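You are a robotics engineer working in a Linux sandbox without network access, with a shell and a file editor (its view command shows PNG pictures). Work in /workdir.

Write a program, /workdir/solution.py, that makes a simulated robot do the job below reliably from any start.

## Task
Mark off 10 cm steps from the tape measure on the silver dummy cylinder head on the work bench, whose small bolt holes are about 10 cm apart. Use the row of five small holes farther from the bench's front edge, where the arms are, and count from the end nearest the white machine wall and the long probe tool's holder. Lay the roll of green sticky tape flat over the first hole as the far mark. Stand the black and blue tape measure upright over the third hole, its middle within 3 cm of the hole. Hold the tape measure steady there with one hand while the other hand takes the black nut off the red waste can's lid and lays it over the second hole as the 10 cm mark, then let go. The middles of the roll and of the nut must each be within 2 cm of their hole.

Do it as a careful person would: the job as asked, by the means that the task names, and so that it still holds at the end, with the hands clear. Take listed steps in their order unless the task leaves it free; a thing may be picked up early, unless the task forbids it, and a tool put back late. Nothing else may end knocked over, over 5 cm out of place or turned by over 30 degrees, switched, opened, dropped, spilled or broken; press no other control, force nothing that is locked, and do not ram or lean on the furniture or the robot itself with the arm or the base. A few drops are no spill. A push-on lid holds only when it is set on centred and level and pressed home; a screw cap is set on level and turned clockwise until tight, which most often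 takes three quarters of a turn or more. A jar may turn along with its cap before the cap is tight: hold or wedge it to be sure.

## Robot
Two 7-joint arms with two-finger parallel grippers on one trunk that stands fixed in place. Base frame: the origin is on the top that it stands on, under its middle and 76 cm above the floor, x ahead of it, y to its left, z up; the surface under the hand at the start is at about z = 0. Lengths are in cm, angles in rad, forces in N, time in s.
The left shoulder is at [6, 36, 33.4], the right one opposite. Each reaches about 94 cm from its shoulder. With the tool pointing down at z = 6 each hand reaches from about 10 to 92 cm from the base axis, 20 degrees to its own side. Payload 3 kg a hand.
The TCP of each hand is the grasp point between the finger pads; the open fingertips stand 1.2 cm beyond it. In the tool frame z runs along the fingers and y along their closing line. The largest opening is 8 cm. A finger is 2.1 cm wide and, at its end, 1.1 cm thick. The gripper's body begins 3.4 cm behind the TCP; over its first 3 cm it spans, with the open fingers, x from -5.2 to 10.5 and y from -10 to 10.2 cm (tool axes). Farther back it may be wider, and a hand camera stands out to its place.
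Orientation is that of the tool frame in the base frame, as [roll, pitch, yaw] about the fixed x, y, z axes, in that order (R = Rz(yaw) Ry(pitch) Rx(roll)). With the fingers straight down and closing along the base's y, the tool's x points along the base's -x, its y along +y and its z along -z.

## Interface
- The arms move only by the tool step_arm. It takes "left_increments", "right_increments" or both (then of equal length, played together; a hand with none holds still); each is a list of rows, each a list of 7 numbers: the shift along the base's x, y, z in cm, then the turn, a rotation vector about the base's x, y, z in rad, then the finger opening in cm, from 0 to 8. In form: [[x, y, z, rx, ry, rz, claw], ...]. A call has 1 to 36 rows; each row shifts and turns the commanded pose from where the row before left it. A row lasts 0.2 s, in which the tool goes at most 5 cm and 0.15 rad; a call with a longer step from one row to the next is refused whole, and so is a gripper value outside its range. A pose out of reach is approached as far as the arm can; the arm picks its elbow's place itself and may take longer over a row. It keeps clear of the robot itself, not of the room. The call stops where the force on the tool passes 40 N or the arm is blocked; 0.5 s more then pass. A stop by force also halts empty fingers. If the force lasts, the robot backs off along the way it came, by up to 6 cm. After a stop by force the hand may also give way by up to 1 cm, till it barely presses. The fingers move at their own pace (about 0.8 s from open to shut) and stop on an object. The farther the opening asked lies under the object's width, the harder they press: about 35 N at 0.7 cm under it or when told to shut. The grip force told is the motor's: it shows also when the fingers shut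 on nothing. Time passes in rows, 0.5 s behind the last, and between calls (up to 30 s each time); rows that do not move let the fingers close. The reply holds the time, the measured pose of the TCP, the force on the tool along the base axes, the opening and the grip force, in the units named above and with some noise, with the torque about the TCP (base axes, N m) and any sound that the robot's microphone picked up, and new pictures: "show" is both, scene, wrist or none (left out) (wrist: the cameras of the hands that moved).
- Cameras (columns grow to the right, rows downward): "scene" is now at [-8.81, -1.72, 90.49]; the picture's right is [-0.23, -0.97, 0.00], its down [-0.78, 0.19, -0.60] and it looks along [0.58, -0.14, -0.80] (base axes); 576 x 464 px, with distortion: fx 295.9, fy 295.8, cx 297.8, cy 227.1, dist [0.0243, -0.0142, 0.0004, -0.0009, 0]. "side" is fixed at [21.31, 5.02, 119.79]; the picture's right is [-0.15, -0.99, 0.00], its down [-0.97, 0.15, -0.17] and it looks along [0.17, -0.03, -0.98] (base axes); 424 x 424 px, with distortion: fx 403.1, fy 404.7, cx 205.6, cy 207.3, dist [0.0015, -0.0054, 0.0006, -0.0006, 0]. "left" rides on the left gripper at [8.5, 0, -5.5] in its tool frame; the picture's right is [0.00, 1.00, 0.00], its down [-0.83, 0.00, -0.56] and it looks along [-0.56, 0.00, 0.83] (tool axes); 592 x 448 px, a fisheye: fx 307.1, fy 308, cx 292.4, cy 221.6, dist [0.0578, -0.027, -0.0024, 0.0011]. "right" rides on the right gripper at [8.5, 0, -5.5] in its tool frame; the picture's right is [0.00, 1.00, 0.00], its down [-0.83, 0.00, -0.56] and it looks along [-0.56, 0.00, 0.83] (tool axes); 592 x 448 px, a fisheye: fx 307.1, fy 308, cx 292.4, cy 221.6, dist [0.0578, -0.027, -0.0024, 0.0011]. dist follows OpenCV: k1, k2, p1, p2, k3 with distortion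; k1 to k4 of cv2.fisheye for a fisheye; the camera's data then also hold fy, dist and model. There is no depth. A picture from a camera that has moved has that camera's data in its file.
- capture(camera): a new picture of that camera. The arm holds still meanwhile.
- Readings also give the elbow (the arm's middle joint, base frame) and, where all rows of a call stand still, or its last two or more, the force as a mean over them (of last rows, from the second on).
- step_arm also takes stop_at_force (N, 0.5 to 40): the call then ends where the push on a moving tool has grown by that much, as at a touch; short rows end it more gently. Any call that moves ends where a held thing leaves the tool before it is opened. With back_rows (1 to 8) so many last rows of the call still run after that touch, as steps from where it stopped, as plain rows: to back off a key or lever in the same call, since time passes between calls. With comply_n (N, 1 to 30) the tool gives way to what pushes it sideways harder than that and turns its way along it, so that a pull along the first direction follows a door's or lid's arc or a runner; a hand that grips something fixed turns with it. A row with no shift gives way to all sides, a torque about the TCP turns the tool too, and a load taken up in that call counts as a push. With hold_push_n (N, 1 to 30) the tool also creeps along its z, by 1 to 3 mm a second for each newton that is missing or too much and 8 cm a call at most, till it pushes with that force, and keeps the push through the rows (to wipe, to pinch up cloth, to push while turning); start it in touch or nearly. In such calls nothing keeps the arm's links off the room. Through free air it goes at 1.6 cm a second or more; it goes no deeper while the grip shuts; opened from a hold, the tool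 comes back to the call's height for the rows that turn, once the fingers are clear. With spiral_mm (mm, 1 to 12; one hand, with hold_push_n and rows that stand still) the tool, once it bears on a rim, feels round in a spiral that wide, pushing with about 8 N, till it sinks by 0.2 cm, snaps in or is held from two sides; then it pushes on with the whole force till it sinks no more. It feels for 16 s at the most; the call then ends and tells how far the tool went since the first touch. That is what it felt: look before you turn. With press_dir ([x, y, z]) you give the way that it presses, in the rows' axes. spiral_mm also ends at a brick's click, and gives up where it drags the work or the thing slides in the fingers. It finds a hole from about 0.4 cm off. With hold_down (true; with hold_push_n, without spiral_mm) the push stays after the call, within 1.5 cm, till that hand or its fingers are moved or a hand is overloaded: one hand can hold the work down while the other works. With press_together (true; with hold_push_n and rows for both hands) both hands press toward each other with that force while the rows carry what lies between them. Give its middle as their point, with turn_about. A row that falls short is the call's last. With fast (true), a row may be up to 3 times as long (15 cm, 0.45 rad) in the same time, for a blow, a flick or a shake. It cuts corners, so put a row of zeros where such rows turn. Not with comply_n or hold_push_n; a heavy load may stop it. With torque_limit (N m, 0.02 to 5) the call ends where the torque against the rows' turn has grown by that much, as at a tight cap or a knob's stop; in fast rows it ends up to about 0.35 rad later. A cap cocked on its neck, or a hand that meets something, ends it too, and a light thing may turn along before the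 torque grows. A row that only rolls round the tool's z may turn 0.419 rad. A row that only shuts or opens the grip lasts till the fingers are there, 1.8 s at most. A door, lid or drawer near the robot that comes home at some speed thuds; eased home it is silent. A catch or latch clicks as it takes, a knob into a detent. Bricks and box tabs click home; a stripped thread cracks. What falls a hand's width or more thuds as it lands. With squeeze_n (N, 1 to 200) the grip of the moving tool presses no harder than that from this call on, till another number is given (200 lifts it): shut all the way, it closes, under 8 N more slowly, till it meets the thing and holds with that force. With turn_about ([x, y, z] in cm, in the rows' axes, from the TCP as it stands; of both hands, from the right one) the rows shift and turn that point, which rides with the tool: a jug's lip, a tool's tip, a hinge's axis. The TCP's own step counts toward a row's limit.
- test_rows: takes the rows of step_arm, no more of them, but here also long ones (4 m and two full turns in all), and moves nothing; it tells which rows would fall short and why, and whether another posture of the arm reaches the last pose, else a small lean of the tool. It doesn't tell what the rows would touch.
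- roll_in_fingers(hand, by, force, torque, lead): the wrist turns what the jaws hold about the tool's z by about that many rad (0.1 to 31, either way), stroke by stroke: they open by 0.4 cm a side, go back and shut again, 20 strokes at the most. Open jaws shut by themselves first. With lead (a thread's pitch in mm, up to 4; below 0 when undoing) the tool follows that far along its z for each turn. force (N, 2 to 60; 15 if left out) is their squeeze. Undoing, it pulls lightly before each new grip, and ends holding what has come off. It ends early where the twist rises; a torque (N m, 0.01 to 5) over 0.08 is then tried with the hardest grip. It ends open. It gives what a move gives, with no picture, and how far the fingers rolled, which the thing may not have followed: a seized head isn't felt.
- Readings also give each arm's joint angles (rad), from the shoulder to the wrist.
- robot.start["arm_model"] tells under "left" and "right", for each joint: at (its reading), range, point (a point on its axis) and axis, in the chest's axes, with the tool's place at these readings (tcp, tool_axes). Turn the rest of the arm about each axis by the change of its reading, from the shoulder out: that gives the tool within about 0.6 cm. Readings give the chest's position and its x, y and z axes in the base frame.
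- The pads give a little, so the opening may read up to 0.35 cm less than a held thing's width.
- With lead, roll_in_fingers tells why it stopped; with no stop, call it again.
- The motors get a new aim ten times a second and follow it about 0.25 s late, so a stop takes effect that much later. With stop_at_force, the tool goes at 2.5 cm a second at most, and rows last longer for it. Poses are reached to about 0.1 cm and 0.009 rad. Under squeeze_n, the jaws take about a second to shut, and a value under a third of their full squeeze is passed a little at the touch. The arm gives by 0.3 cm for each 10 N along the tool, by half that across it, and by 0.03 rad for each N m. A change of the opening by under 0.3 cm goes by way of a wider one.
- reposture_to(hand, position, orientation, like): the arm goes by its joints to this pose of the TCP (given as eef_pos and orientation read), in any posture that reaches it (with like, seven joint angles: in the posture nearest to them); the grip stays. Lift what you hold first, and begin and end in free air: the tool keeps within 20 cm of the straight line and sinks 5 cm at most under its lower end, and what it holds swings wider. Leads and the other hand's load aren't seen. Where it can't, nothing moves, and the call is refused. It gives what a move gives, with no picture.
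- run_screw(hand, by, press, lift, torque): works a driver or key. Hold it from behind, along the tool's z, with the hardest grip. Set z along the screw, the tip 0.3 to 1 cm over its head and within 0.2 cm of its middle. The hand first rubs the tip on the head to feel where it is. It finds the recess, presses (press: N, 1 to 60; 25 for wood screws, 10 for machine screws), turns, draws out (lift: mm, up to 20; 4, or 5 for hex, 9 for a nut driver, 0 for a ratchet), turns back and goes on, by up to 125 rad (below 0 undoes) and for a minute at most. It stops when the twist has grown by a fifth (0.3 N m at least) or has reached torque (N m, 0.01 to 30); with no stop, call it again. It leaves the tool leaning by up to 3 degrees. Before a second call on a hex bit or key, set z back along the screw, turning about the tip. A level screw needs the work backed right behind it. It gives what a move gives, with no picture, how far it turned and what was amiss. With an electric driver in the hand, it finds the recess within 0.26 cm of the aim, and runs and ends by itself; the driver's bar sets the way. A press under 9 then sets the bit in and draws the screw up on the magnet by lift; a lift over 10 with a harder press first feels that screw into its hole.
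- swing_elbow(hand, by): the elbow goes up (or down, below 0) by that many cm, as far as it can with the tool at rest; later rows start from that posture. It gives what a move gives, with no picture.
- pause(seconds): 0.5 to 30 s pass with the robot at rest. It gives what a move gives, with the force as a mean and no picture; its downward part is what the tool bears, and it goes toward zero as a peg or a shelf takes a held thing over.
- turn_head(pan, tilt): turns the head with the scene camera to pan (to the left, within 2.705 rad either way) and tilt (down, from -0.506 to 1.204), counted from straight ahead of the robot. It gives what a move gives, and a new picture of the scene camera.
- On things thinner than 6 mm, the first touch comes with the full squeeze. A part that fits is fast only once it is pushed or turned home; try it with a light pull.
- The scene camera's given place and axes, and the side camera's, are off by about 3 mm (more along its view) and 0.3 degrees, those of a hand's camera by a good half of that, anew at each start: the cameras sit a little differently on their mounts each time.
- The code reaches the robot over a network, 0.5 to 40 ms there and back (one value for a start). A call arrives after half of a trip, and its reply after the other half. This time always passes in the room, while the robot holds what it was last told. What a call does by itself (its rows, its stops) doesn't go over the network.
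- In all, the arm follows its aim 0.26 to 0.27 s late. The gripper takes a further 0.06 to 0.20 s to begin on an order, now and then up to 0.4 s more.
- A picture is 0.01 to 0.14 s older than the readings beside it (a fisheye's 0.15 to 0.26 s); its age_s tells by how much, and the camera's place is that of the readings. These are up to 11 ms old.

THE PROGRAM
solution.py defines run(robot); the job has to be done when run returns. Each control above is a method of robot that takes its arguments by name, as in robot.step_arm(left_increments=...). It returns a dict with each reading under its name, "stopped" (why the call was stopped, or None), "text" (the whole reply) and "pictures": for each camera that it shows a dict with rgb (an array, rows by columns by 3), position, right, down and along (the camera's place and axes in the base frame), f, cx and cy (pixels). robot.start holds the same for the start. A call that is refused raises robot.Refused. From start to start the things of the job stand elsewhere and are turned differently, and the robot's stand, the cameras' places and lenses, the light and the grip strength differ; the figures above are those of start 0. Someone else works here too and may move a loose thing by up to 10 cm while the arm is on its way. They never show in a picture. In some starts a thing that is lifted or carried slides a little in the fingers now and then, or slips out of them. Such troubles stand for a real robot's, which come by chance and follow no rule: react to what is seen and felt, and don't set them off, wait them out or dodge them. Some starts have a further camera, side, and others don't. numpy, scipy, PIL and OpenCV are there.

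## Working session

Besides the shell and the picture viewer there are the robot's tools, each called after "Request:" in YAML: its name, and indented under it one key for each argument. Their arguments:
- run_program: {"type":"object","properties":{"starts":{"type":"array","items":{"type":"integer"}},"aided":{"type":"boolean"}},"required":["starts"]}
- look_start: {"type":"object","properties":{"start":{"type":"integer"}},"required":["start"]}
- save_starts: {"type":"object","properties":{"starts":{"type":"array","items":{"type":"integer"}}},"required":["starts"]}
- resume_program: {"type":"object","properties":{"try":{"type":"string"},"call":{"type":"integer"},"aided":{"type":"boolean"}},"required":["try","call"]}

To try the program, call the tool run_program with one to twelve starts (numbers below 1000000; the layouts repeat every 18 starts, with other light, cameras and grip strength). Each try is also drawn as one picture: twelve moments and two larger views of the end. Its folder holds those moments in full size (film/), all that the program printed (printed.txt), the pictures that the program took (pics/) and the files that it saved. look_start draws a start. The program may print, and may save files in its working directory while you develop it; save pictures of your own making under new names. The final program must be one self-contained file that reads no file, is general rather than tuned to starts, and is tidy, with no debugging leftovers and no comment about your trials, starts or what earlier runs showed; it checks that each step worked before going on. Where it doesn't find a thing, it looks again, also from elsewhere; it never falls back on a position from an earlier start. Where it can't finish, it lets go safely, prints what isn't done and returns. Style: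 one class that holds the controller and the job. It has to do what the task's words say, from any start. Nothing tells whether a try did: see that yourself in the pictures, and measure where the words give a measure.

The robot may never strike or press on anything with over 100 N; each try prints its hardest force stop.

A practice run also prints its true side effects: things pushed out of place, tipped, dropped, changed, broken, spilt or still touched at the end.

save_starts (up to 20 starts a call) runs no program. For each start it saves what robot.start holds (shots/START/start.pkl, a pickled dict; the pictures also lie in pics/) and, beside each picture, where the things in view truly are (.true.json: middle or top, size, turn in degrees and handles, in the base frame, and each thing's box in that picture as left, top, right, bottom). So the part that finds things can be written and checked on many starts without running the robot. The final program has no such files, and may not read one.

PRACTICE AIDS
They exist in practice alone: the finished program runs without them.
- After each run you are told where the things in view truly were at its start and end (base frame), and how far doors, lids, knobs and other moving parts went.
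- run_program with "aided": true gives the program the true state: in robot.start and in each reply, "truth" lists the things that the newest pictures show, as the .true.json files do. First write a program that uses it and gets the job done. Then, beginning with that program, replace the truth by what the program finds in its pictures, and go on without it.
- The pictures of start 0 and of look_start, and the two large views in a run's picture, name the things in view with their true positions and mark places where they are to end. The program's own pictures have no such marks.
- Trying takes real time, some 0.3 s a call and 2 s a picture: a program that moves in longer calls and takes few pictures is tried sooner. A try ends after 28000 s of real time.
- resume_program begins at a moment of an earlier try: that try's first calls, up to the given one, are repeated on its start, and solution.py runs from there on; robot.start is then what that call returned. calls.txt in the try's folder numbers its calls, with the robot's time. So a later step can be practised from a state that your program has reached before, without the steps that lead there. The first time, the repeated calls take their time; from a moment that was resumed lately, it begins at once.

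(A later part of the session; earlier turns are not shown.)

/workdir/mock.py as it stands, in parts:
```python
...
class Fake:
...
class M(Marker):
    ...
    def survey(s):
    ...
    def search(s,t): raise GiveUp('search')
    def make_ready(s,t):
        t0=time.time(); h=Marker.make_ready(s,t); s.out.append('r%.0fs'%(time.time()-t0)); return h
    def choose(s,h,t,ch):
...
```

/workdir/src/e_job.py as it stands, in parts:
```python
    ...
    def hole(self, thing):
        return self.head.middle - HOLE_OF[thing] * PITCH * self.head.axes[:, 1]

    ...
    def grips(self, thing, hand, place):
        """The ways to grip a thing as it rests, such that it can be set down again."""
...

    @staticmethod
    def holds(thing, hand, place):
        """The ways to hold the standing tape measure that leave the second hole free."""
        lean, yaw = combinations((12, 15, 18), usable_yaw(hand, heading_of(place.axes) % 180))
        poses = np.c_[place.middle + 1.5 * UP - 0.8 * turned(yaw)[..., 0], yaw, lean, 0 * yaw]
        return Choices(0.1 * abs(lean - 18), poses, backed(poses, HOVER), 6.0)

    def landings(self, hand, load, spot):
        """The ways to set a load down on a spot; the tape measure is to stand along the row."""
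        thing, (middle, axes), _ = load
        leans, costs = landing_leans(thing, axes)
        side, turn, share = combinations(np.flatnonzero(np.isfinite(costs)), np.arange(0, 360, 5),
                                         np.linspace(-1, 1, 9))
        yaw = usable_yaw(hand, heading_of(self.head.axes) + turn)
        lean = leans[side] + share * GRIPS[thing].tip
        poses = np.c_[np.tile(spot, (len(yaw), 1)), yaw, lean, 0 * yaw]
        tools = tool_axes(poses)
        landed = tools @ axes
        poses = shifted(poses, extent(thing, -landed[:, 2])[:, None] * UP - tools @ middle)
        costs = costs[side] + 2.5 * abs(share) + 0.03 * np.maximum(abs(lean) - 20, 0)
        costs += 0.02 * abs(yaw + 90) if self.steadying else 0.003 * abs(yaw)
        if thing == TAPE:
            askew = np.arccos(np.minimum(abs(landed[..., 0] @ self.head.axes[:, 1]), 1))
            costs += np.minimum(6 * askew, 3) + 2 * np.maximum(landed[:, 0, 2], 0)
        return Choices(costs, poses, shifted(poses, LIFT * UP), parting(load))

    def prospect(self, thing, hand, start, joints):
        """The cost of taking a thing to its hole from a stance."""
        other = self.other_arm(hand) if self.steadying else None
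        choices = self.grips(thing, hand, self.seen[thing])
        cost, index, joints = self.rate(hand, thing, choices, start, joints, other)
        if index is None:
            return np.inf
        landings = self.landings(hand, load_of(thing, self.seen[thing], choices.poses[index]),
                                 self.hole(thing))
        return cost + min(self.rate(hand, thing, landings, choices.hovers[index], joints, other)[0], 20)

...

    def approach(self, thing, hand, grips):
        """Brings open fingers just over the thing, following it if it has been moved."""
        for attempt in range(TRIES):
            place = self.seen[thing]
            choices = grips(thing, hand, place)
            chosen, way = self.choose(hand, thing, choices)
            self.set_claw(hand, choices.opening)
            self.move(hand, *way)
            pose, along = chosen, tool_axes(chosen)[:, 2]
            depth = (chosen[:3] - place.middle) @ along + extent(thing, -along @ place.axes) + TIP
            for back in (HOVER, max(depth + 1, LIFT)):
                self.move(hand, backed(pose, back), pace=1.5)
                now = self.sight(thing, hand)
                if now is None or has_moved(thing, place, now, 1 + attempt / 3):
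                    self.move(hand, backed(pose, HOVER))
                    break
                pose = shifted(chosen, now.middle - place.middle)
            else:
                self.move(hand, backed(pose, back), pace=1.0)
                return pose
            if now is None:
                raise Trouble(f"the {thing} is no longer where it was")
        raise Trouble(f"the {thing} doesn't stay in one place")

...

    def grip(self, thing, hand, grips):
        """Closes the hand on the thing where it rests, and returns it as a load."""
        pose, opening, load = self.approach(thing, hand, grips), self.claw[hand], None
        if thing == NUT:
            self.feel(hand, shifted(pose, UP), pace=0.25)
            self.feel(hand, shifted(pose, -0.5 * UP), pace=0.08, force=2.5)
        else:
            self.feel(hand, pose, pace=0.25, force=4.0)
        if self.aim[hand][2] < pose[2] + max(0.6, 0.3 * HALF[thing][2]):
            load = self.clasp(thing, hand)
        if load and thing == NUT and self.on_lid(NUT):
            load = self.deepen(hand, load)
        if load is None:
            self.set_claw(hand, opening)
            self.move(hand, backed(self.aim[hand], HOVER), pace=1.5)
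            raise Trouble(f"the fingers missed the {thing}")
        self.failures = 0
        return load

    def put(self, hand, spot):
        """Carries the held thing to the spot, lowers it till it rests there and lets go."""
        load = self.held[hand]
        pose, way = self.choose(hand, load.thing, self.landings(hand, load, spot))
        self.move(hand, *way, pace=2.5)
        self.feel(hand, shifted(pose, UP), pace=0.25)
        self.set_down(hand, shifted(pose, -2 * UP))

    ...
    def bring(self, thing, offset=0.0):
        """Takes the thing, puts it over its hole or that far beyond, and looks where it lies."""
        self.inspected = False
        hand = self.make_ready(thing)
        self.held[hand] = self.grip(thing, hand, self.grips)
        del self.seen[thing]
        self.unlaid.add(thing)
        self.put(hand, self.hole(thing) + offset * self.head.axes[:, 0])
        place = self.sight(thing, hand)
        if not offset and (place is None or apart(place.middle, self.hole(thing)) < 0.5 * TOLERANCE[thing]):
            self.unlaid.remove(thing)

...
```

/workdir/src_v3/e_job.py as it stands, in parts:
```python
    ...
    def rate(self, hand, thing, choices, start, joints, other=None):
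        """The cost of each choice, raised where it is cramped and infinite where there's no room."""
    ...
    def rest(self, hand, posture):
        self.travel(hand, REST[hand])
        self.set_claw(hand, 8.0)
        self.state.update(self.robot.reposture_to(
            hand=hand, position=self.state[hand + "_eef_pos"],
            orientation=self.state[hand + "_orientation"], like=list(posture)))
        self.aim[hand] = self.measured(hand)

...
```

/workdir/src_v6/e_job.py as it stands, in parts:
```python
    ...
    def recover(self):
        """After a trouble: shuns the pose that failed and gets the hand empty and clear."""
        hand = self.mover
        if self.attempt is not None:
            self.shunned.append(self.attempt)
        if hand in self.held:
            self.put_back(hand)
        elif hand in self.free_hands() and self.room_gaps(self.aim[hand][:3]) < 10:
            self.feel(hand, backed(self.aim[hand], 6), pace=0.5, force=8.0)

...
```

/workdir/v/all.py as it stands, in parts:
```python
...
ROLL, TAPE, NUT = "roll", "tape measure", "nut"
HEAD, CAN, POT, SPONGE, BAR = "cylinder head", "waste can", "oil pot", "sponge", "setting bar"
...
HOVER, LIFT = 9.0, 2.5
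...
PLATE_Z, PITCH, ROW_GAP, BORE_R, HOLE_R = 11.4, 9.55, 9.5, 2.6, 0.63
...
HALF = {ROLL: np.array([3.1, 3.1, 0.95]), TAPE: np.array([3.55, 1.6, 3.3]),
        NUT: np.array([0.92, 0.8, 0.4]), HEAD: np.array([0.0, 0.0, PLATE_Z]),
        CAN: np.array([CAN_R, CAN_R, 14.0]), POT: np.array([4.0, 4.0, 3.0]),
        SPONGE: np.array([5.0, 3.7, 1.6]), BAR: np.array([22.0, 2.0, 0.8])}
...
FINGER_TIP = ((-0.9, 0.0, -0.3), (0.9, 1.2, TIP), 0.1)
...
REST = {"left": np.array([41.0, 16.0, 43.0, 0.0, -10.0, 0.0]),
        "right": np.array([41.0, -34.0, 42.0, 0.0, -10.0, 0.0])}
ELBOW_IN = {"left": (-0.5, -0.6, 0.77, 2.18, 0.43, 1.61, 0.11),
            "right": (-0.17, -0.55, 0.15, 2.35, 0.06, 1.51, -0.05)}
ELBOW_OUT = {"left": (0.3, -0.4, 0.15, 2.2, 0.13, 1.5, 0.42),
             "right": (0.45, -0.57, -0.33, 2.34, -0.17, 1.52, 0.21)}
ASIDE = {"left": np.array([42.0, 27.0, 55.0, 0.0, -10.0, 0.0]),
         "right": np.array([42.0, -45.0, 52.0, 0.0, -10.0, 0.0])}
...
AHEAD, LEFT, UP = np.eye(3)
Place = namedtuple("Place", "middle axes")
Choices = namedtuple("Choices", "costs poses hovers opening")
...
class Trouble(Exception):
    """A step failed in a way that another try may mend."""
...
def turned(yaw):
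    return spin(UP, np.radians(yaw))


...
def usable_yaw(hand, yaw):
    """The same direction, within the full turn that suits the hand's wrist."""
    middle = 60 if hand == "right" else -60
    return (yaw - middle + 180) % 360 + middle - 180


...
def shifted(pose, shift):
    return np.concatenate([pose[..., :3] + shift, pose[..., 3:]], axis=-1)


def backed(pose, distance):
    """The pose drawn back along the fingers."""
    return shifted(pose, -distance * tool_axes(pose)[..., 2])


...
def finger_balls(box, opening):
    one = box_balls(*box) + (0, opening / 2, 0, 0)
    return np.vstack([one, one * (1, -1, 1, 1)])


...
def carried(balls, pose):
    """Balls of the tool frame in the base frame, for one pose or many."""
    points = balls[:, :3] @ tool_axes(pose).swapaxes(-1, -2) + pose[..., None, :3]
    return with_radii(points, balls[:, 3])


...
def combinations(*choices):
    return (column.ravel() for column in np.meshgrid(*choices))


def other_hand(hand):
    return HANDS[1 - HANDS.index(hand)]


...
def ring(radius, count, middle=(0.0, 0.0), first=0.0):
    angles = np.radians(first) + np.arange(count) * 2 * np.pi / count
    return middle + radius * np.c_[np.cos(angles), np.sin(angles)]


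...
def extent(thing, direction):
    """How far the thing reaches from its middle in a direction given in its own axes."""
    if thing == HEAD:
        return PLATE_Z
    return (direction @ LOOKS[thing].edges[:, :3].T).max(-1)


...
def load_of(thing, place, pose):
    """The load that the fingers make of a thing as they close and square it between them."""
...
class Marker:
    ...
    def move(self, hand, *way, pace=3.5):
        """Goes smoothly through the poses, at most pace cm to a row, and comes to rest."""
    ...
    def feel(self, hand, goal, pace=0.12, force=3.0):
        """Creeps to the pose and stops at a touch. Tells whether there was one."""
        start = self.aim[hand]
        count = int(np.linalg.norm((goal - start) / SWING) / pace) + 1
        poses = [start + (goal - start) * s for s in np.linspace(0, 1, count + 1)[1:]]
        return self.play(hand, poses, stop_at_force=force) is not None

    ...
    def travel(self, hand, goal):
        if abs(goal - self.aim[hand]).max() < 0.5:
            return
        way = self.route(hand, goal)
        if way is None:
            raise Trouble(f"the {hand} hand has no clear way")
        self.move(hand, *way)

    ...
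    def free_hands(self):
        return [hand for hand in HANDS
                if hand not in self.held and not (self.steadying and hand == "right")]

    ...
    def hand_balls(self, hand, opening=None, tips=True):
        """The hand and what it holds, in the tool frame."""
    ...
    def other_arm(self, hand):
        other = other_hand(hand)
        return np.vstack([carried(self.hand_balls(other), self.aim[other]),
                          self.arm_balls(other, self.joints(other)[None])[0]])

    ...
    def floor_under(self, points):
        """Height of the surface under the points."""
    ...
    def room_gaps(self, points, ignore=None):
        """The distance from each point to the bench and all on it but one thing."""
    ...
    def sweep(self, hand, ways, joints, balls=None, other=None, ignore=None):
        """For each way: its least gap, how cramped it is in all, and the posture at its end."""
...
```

View /workdir/runs/018_start55/film.png

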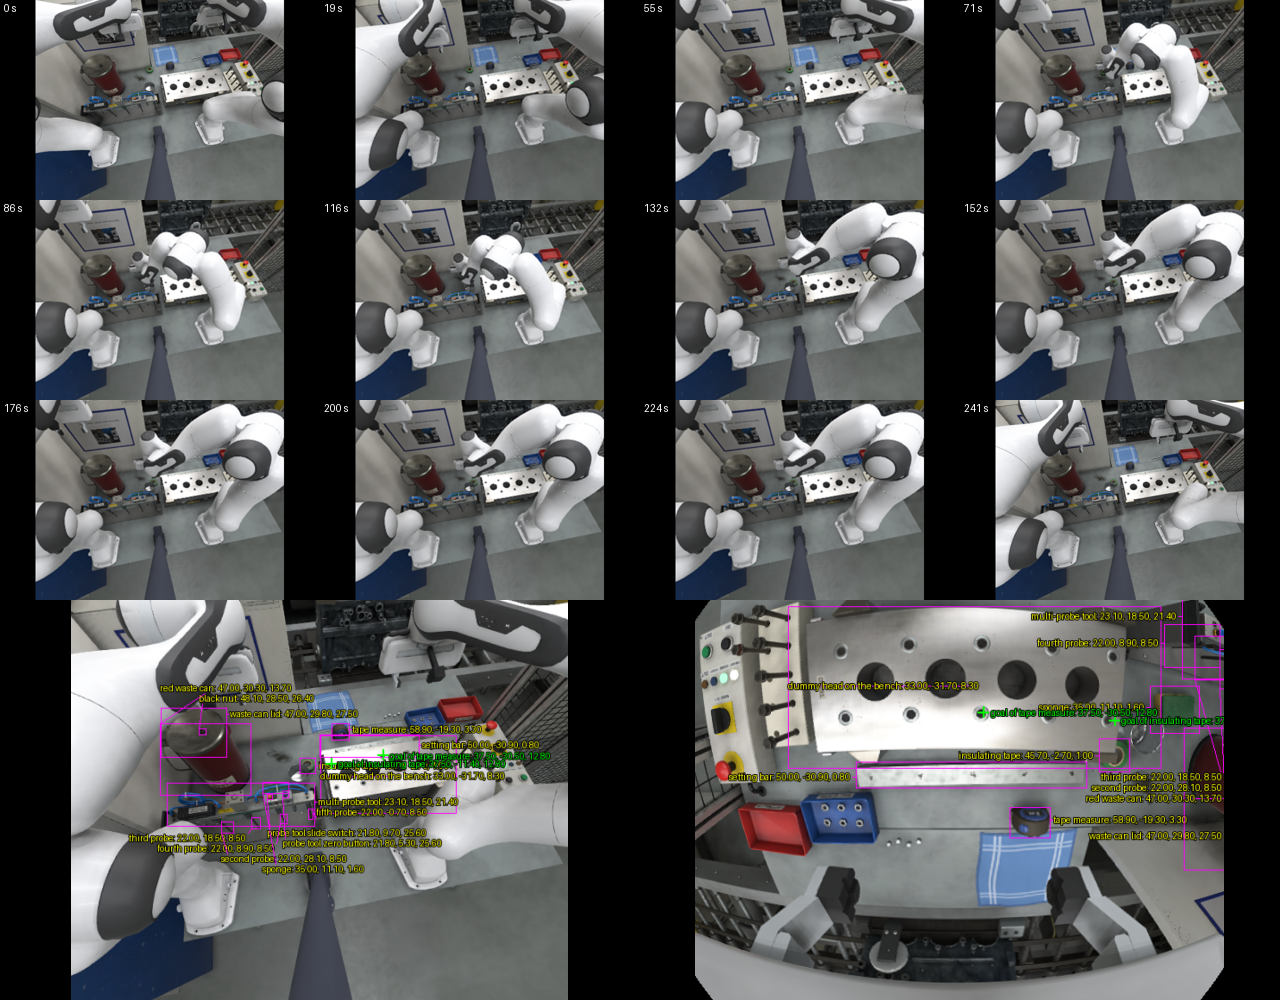

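```bash
cd /workdir && cp src_v6/b_models.py src/b_models.py && cp src_v6/e_job.py src/e_job.py && sed -i 's/            self.feel(hand, backed(self.aim\[hand\], 6), pace=0.5, force=8.0)/            self.back_off(hand)/' src/e_job.py && diff -r src src_v6; cat nutmap.py fallen.py land.py
```

```text
diff -r src/c_robot.py src_v6/c_robot.py
299,308d298
<     def back_off(self, hand):
<         """Creeps back along the fingers or straight up, whichever has more room, if either has any."""
<         start = self.aim[hand]
<         ways = np.array([[backed(start, length), shifted(start, length * UP)] for length in (3, 6)])
<         body = self.hand_balls(hand, tips=False)
<         gaps = self.sweep(hand, ways.swapaxes(0, 1), self.joints(hand), body, self.other_arm(hand))[0]
<         gaps = np.minimum(gaps, 1.0)
<         if gaps.max() > 0:
<             self.feel(hand, ways[1, gaps.argmax()], pace=0.5, force=8.0)
< 
diff -r src/e_job.py src_v6/e_job.py
268c268
<             self.back_off(hand)
---
>             self.feel(hand, backed(self.aim[hand], 6), pace=0.5, force=8.0)
import sys
from mock import *
i=int(sys.argv[1]); thing={'n':NUT,'r':ROLL}[sys.argv[2]]; xs=eval(sys.argv[3]); vs=eval(sys.argv[4])
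f=Fake(i); m=M(f); f.m=m; m.out=[]; m.over={thing:Place(np.array([50,0,0.4]),np.eye(3))}
m.survey(); h=m.head.middle[1]; print('hole1',h,'can',m.can-(0,h),'pot',m.seen[POT].middle-(0,h,0),'bar',m.seen[BAR].middle-(0,h,0))
if thing==NUT: m.steady_tape()
rng=np.random.default_rng(0)
print('   v ',' '.join('%5.1f'%x for x in xs))
for v in vs:
    row=[]
    for x in xs:
        p=np.array([x,h+v,0.]); m.seen.pop(thing,None); p[2]=m.floor_under(p)+HALF[thing][2]
        rim=np.c_[ring(HALF[thing][0]*0.9,12,p[:2]),np.full(12,p[2])]
        if m.room_gaps(rim).min()<0.05 or p[2]>10: row.append('     '); continue
        m.seen[thing]=Place(p,turned(rng.uniform(0,60))); c=np.inf
        for hand in ('left','right')[::1 if thing==NUT else -1]:
            m.steadying=thing==NUT and hand=='left'
            for post in (ELBOW_IN[hand],ELBOW_OUT[hand]):
                if c<9: break
                c=min(c,m.prospect(thing,hand,REST[hand],np.array(post)))
            if c<20: break
        row.append('%4.1f%s'%(c,hand[0]) if np.isfinite(c) else '   - ')
    print('%5.1f'%v,' '.join(row),flush=True)
import sys
from mock import *
def P(x,v,z,yaw,tip=(0,0,0)): return Place(np.array([x,v,z],float),turned(yaw)@Rotation.from_rotvec(tip,degrees=True).as_matrix())
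cases=[
 {ROLL:P(45.9,4.3,3.1,103,(90,0,0))},
 {ROLL:P(51.7,2.0,2.0,100,(158,0,0))},
 {ROLL:P(50,-5,2.65,0)},
 {ROLL:P(42,-3,13.4,0,(0,-20,0))},
 {ROLL:P(60,-3,3.1,10,(90,0,0))},
 {TAPE:P(53.6,-22.3,2.7,-94,(112,0,0))},
 {TAPE:P(45.8,-17.1,4.2,-87,(29,0,0))},
 {TAPE:P(57,-17.1,1.7,-87,(90,0,0))},
 {TAPE:P(40,-19,13.1,-87,(-90,0,0))},
 {TAPE:P(50,-13.7,4.9,-90)},
 {NUT:P(41,-6,11.8,-90)},
 {NUT:P(37.8,0,11.8,-90)},
]
for k in map(int,sys.argv[1:]):
    t0=time.time(); m=one(5,over=cases[k],ways=False); print(k,{a:b.middle.tolist() for a,b in cases[k].items()},*m.out,'T%.0f'%(time.time()-t0),flush=True)
import re,sys,glob
for d in sys.argv[1:]:
    L=open(d+'/log.txt').read().split('\n'); out=[]
    for i,l in enumerate(L):
        m=re.match(r' choose (\w+) (\w+).*?\[([^]]*)\]',l)
        if not m: continue
        p=[float(x) for x in m[3].split(',')]
        prev=re.search(r' w([\d.]+) ',L[i-1]) ; 
        if not(prev and 'q [' in L[i-1] and abs(p[0]-37.6)<2.5 and p[2]<17.5 and float(prev[1]) not in(0,) and p[4]<17 or 0): continue
        zs=[]
        for l2 in L[i+1:i+9]:
            m2=re.match(r'  t[\d.]+ \w+ \[([^]]*)\] w([\d.]+)',l2)
            if not m2: break
            if 'changed by' in l2: zs.append((float(m2[1].split(',')[2]),m2[2]))
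        f=[l2 for l2 in L[i+1:i+14] if l2.startswith(' find')][:1]
        if zs: out.append(f"{m[2]} w{prev[1]} dz {[round(z-p[2],2) for z,w in zs]} w{zs[0][1]} "+(str([round(float(a)-b,1) for a,b in zip(re.search(r'\[([^]]*)\]',f[0])[1].split(',')[:2],p)]) if f else ''))
    print(d[5:],' | '.join(out))
```

```bash
cd /workdir && for d in runs/01[3-8]_*; do n=$(grep -c "slipped" $d/printed.txt); if [ $n -gt 0 ]; then echo $d $(grep -o "the [a-z ]* slipped" $d/printed.txt | tr '\n' ','); fi; done
```

```text
runs/014_start22 the roll slipped,the roll slipped,the roll slipped,the tape measure slipped,the nut slipped,
runs/014_start23 the roll slipped,
runs/014_start24 the roll slipped,the tape measure slipped,the nut slipped,the nut slipped,
runs/014_start25 the roll slipped,the tape measure slipped,the nut slipped,
runs/014_start26 the roll slipped,the tape measure slipped,the nut slipped,
runs/014_start27 the roll slipped,the tape measure slipped,the nut slipped,
runs/015_start33 the nut slipped,
runs/015_start34 the roll slipped,the roll slipped,
runs/015_start35 the tape measure slipped,the tape measure slipped,the nut slipped,
runs/017_start41 the roll slipped,
runs/017_start45 the roll slipped,the roll slipped,the roll slipped,the roll slipped,
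runs/017_start50 the roll slipped,the roll slipped,the nut slipped,
runs/017_start51 the roll slipped,
runs/018_start52 the roll slipped,the tape measure slipped,the tape measure slipped,the nut slipped,the nut slipped,
runs/018_start53 the roll slipped,the tape measure slipped,the nut slipped,
runs/018_start54 the roll slipped,the tape measure slipped,the tape measure slipped,the tape measure slipped,the nut slipped,the nut slipped,
runs/018_start55 the roll slipped,
runs/018_start56 the roll slipped,the tape measure slipped,the nut slipped,
runs/018_start57 the roll slipped,the tape measure slipped,the nut slipped,
runs/018_start58 the roll slipped,
runs/018_start59 the roll slipped,the tape measure slipped,the nut slipped,
```

```bash
cd /workdir && python3 - <<'E'
import re
p='src/e_job.py'; s=open(p).read()
s=s.replace('''    def landings(self, hand, load, spot):''','''    @staticmethod
    def touches(thing, hand, place):
        """The ways to set shut fingertips on top of a thing, or into the hole of the lying roll."""
        yaw, lean, side = combinations(np.arange(0, 360, 15), *[np.arange(-30, 31, 10)] * 2)
        poses = np.c_[np.zeros((len(yaw), 3)), usable_yaw(hand, yaw), lean, side]
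        tips = carried(finger_balls(FINGER_TIP, 0.0), poses)
        level = tips[..., 2:3].min(1) + (0.7 if thing == ROLL else 0.1)
        sunk = tips[..., 2] < level
        contact = np.c_[(tips[..., :2] * sunk[..., None]).sum(1) / sunk.sum(1, keepdims=True), level]
        poses = shifted(poses, place.middle + extent(thing, place.axes[2]) * UP - contact)
        return Choices(0.03 * np.hypot(lean, side), poses, backed(poses, HOVER), 0.0)

    def landings(self, hand, load, spot):''')
open(p,'w').write(s)
E
cat > t32.py <<'E'
import sys
from mock import *
i=int(sys.argv[1]); thing={'n':NUT,'r':ROLL}[sys.argv[2]]; xs=eval(sys.argv[3]); vs=eval(sys.argv[4])
f=Fake(i); m=M(f); f.m=m; m.out=[]; m.over={thing:Place(np.array([50,0,0.4]),np.eye(3))}
m.survey(); h=m.head.middle[1]; print('hole1',h,'can',m.can-(0,h),'pot',m.seen[POT].middle-(0,h,0),'bar',m.seen[BAR].middle-(0,h,0))
rng=np.random.default_rng(0)
print('   v ',' '.join('%5.1f'%x for x in xs))
for v in vs:
    row=[]
    for x in xs:
        p=np.array([x,h+v,0.]); m.seen.pop(thing,None); p[2]=m.floor_under(p)+HALF[thing][2]
        rim=np.c_[ring(HALF[thing][0]*0.9,12,p[:2]),np.full(12,p[2])]
        if m.room_gaps(rim).min()<0.05 or p[2]>10: row.append('     '); continue
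        m.seen[thing]=Place(p,turned(rng.uniform(0,60))); r='    -'
        for tag,ways in (('g',m.grips),('T',m.touches)):
            for hand in ('left','right')[::1 if v>0 else -1]:
                ch=ways(thing,hand,m.seen[thing])
                for post in (ELBOW_OUT[hand],ELBOW_IN[hand]):
                    c=m.rate(hand,thing,ch,REST[hand],np.array(post),None)[0]
                    if np.isfinite(c): r='%s%3.0f%s'%(tag,c,hand[0]) if tag=='T' else '    .'; break
                if np.isfinite(c): break
            if np.isfinite(c): break
        row.append(r)
    print('%5.1f'%v,' '.join(row),flush=True)
E
export OMP_NUM_THREADS=1
(timeout 550 python3 t32.py 1 n "[33,36,39,42,45,47,50,53,56,59,61.5]" "[52,46,42,38,34,30,26,22,19,16,13,10,7,5,2,-5,-15]" > m1.txt 2>&1 &) ; timeout 550 python3 t32.py 1 r "[33,36,39,42,45,47,50,53,56,59.5]" "[52,46,42,38,34,30,26,22,19,16,13,10,7.2,5,2,-5,-15]" > m2.txt 2>&1; sleep 5; cat m1.txt m2.txt
```

```text
hole1 -11.399999999999999 can [47.  41.2] pot [40.  12.5  3. ] bar [ 50.  -19.5   0.8]
   v   33.0  36.0  39.0  42.0  45.0  47.0  50.0  53.0  56.0  59.0  61.5
 52.0     -     -     -     -     -     -     -     -     -     -     -
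 46.0     -     -                                         -     -     -
 42.0     -     -                                               -     -
 38.0     -     -                                               -     -
 34.0     -     -     -                                   -     -     -
 30.0     - T  4l T  3r     - T  3r     .     .     . T  3r     -     -
 26.0     .     .       T  3l     .     .     .     .     .     .     -
 22.0     .     .       T  3l     .     .     .     .     .     .     -
hole1 -11.399999999999999 can [47.  41.2] pot [40.  12.5  3. ] bar [ 50.  -19.5   0.8]
   v   33.0  36.0  39.0  42.0  45.0  47.0  50.0  53.0  56.0  59.5
 52.0     -     -     -     -                       -     -     -
 46.0     -     -                                               -
 42.0     -                                                     -
 38.0     -                                                     -
 34.0     -     -                                               -
 30.0             T  3l T  4l                 .     . T  3r     -
 26.0     .     .           .     .     .     .     .     . T  3l
 22.0     .     .       T  2l     .     .     .     .     .     .
 19.0     .     .           .     .     .     .     .     .     .
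 16.0                                   .     .     .     .     .
 13.0     -                             .     .     .     .     .
 10.0     -                             .     .     .     .     .
  7.2     -                   T  3l T  2l     .     .     .     .
  5.0                                   .           .     .     .
  2.0                                         .           .     .
 -5.0                                         .                  
-15.0                                         .           .     .
```

```bash
cd /workdir && python3 - <<'E'
p='src/e_job.py'; s=open(p).read()
a=s.index('    def prospect('); b=s.index('    def approach(')
s=s[:a]+'''    def prospect(self, thing, hand, ways, start, joints):
        """The cost of getting at a thing from a stance and, with a grip, of taking it to its hole."""
        other = self.other_arm(hand) if self.steadying else None
        choices = ways(thing, hand, self.seen[thing])
        cost, index, joints = self.rate(hand, thing, choices, start, joints, other)
        if index is None or not choices.opening:
            return cost
        landings = self.landings(hand, load_of(thing, self.seen[thing], choices.poses[index]),
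                                 self.hole(thing))
        return cost + min(self.rate(hand, thing, landings, choices.hovers[index], joints, other)[0], 20)

    def make_ready(self, thing, ways):
        """Returns the hand that suits the thing best, in its best posture, or None if none has room."""
        stances = [(hand, posture) for hand in self.free_hands()
                   for posture in (None, ELBOW_IN[hand], ELBOW_OUT[hand])]
        costs = [(self.prospect(thing, hand, ways, self.aim[hand], self.joints(hand)) if posture is None
                  else self.prospect(thing, hand, ways, REST[hand], np.array(posture)) + 0.3)
                 + (hand == "left") for hand, posture in stances]
        if np.isinf(min(costs)):
            return None
        hand, posture = stances[int(np.argmin(costs))]
        if other_hand(hand) in self.free_hands():
            self.travel(other_hand(hand), ASIDE[other_hand(hand)])
        if posture is not None:
            self.rest(hand, posture)
        return hand

'''+s[b:]
s=s.replace('''    def approach(self, thing, hand, grips):
        """Brings open fingers just over the thing, following it if it has been moved."""''','''    def approach(self, thing, hand, ways):
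        """Brings the fingers just over the thing, following it if it has been moved."""''')
s=s.replace("choices = grips(thing, hand, place)","choices = ways(thing, hand, place)")
s=s.replace('''    def grip(self, thing, hand, grips):''','''    def grip(self, thing, hand, ways):''').replace("self.approach(thing, hand, grips), self.claw","self.approach(thing, hand, ways), self.claw")
s=s.replace('''    def put(self, hand, spot):''','''    def draw_out(self, thing, hand):
        """Slides a thing over the bench toward more room, with the shut fingertips."""
        pose = self.approach(thing, hand, self.touches)
        middle = self.seen[thing].middle
        shifts = np.vstack([np.c_[ring(length, 16), np.zeros(16)] for length in (3, 5, 7)])
        ways = np.stack([shifted(np.tile(pose, (len(shifts), 1)), share * shifts) for share in (0, 1)], 1)
        gaps = self.sweep(hand, ways, self.joints(hand), self.hand_balls(hand, tips=False),
                          self.other_arm(hand), thing)[0]
        rim = middle + np.c_[ring(HALF[thing][0], 12), np.zeros(12)]
        trail = rim + np.linspace(0.25, 1, 4)[:, None, None, None] * shifts[:, None]
        scrape = np.maximum(0.3 - self.room_gaps(trail, thing), 0).max((0, 2))
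        room = sum(self.room_gaps(middle + shifts + height * UP, thing) for height in (5, 11))
        shift = shifts[np.argmax(room - 8 * scrape - 50 * np.maximum(0.2 - gaps, 0))]
        if self.feel(hand, shifted(pose, -0.2 * UP), force=2.5):
            self.move(hand, shifted(self.aim[hand], -0.15 * UP))
        self.feel(hand, shifted(self.aim[hand], shift), pace=0.3, force=10.0)
        self.clues[thing] = middle + (self.aim[hand] - pose)[:3]
        self.move(hand, backed(self.aim[hand], HOVER), pace=1.5)

    def put(self, hand, spot):''')
s=s.replace('''        hand = self.make_ready(thing)
''','''        hand = self.make_ready(thing, self.grips)
        if hand is None:
            if self.clues[thing][2] < PLATE_Z and (hand := self.make_ready(thing, self.touches)):
                self.draw_out(thing, hand)
            del self.seen[thing]
            raise Trouble(f"there was no room to grip the {thing}")
''')
open(p,'w').write(s)
p='mock.py'; s=open(p).read()
s=s.replace("def make_ready(s,t):","def make_ready(s,t,w):").replace("Marker.make_ready(s,t)","Marker.make_ready(s,t,w)")
open(p,'w').write(s)
E
sed -i 's/m.prospect(thing,hand,REST/m.prospect(thing,hand,m.grips,REST/' nutmap.py
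export OMP_NUM_THREADS=1
(nohup python3 t32.py 1 n "[33,36,39,42,44,46,50,53,56,59,61.5]" "[19,16,13,10,7,5,2,-5,-15]" > m1.txt 2>&1 &)
./res.sh runs/018_start55 35; cat runs/018_start55/calls.txt | sed -n 30,40p | cut -c1-200
```

```text
30 124.0 s step_arm
31 126.9 s step_arm
32 127.5 s test_rows
33 130.5 s step_arm
34 132.4 s step_arm
35 132.4 s capture
36 139.9 s step_arm
37 140.7 s test_rows
38 143.6 s step_arm
39 143.6 s capture
40 152.0 s test_rows
```

Request:
resume_program:
  try: "018_start55"
  call: 35
  aided: true

```text
start 55: the program ran to its end; ended at 579 s after 113 calls; force stops 0; side effects: none; picture: runs/019_start55/film.png
truly, at the start (base frame, cm): insulating tape middle [59.4, -1.2, 1.0], turned 159.0 degrees; dummy head on the bench middle [33.0, -31.7, 8.3], turned -90.0 degrees; tape measure middle [58.9, -19.3, 3.3], turned -90.0 degrees; black nut middle [48.1, 28.5, 26.4], turned -65.0 degrees; waste can lid middle [47.0, 29.8, 27.5], turned to -0.0 degrees (shut 0.0, open 98.0); probe tool slide switch middle [21.8, 9.7, 25.6], slid to 0.0 (shut 0.0, open 1.2); probe tool zero button middle [21.8, 5.3, 25.6], slid to -0.0 (shut 0.0, open 0.4); multi-probe tool middle [23.1, 18.5, 21.4], turned -90.0 degrees; red waste can middle [47.0, 30.3, 13.7], turned -90.0 degrees; right seat foot middle [22.0, 4.1, 13.0], slid to -0.0 (shut 0.0, open 0.3); steel oil pot middle [40.0, 1.1, 3.0], turned -90.0 degrees; head bolt middle [40.0, -61.8, 7.7], turned 2.0 degrees; fourth probe middle [22.0, 8.9, 8.5], slid to -0.0 (shut 0.0, open 1.4)
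truly, at the end (base frame, cm): insulating tape middle [37.7, -11.6, 12.4], turned 143.0 degrees; dummy head on the bench middle [33.0, -31.7, 8.3], turned -90.0 degrees; tape measure middle [38.0, -31.1, 14.7], turned -90.0 degrees; black nut middle [37.8, -21.2, 11.8], turned -90.0 degrees; waste can lid middle [47.0, 29.8, 27.5], turned to -0.0 degrees (shut 0.0, open 98.0); probe tool slide switch middle [21.8, 9.7, 25.6], slid to 0.0 (shut 0.0, open 1.2); probe tool zero button middle [21.8, 5.3, 25.6], slid to -0.0 (shut 0.0, open 0.4); multi-probe tool middle [23.1, 18.5, 21.4], turned -90.0 degrees; red waste can middle [47.0, 30.3, 13.7], turned -90.0 degrees; third probe middle [22.0, 18.5, 8.5], slid to -0.0 (shut 0.0, open 1.4); fourth probe middle [22.0, 8.9, 8.5], slid to -0.0 (shut 0.0, open 1.4); second probe middle [22.0, 28.1, 8.5], slid to -0.0 (shut 0.0, open 1.4); sponge middle [35.0, 11.1, 1.6]; setting bar middle [50.0, -30.9, 0.8], turned -89.0 degrees; fifth probe middle [22.0, -0.7, 8.5], slid to -0.0 (shut 0.0, open 1.4); steel oil pot middle [40.0, 1.1, 3.0], turned -90.0 degrees
truly, parts that move: waste can lid turns from 0 (shut) to 98 (open) degrees: -0 at the start, -0 to -0 on the way, -0 at the end; probe tool slide switch slides from 0 (shut) to 12 (open) mm: 0 at the start, 0 to 0 on the way, 0 at the end; probe tool zero button slides from 0 (shut) to 4 (open) mm: -0 at the start, -0 to -0 on the way, -0 at the end; right seat foot slides from 0 (shut) to 3 (open) mm: -0 at the start, -0 to -0 on the way, -0 at the end; fourth probe slides from 0 (shut) to 14 (open) mm: -0 at the start, -0 to -0 on the way, -0 at the end; left seat foot slides from 0 (shut) to 3 (open) mm: -0 at the start, -0 to -0 on the way, -0 at the end;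 third probe slides from 0 (shut) to 14 (open) mm: -0 at the start, -0 to -0 on the way, -0 at the end; second probe slides from 0 (shut) to 14 (open) mm: -0 at the start, -0 to -0 on the way, -0 at the end
Trying again: the right hand fell short of its goal.
Done: the roll, the nut and the tape measure mark the first three holes.
END t 579.5 cpu 216 hole1 [37.8, -11.6, 11.4]
```

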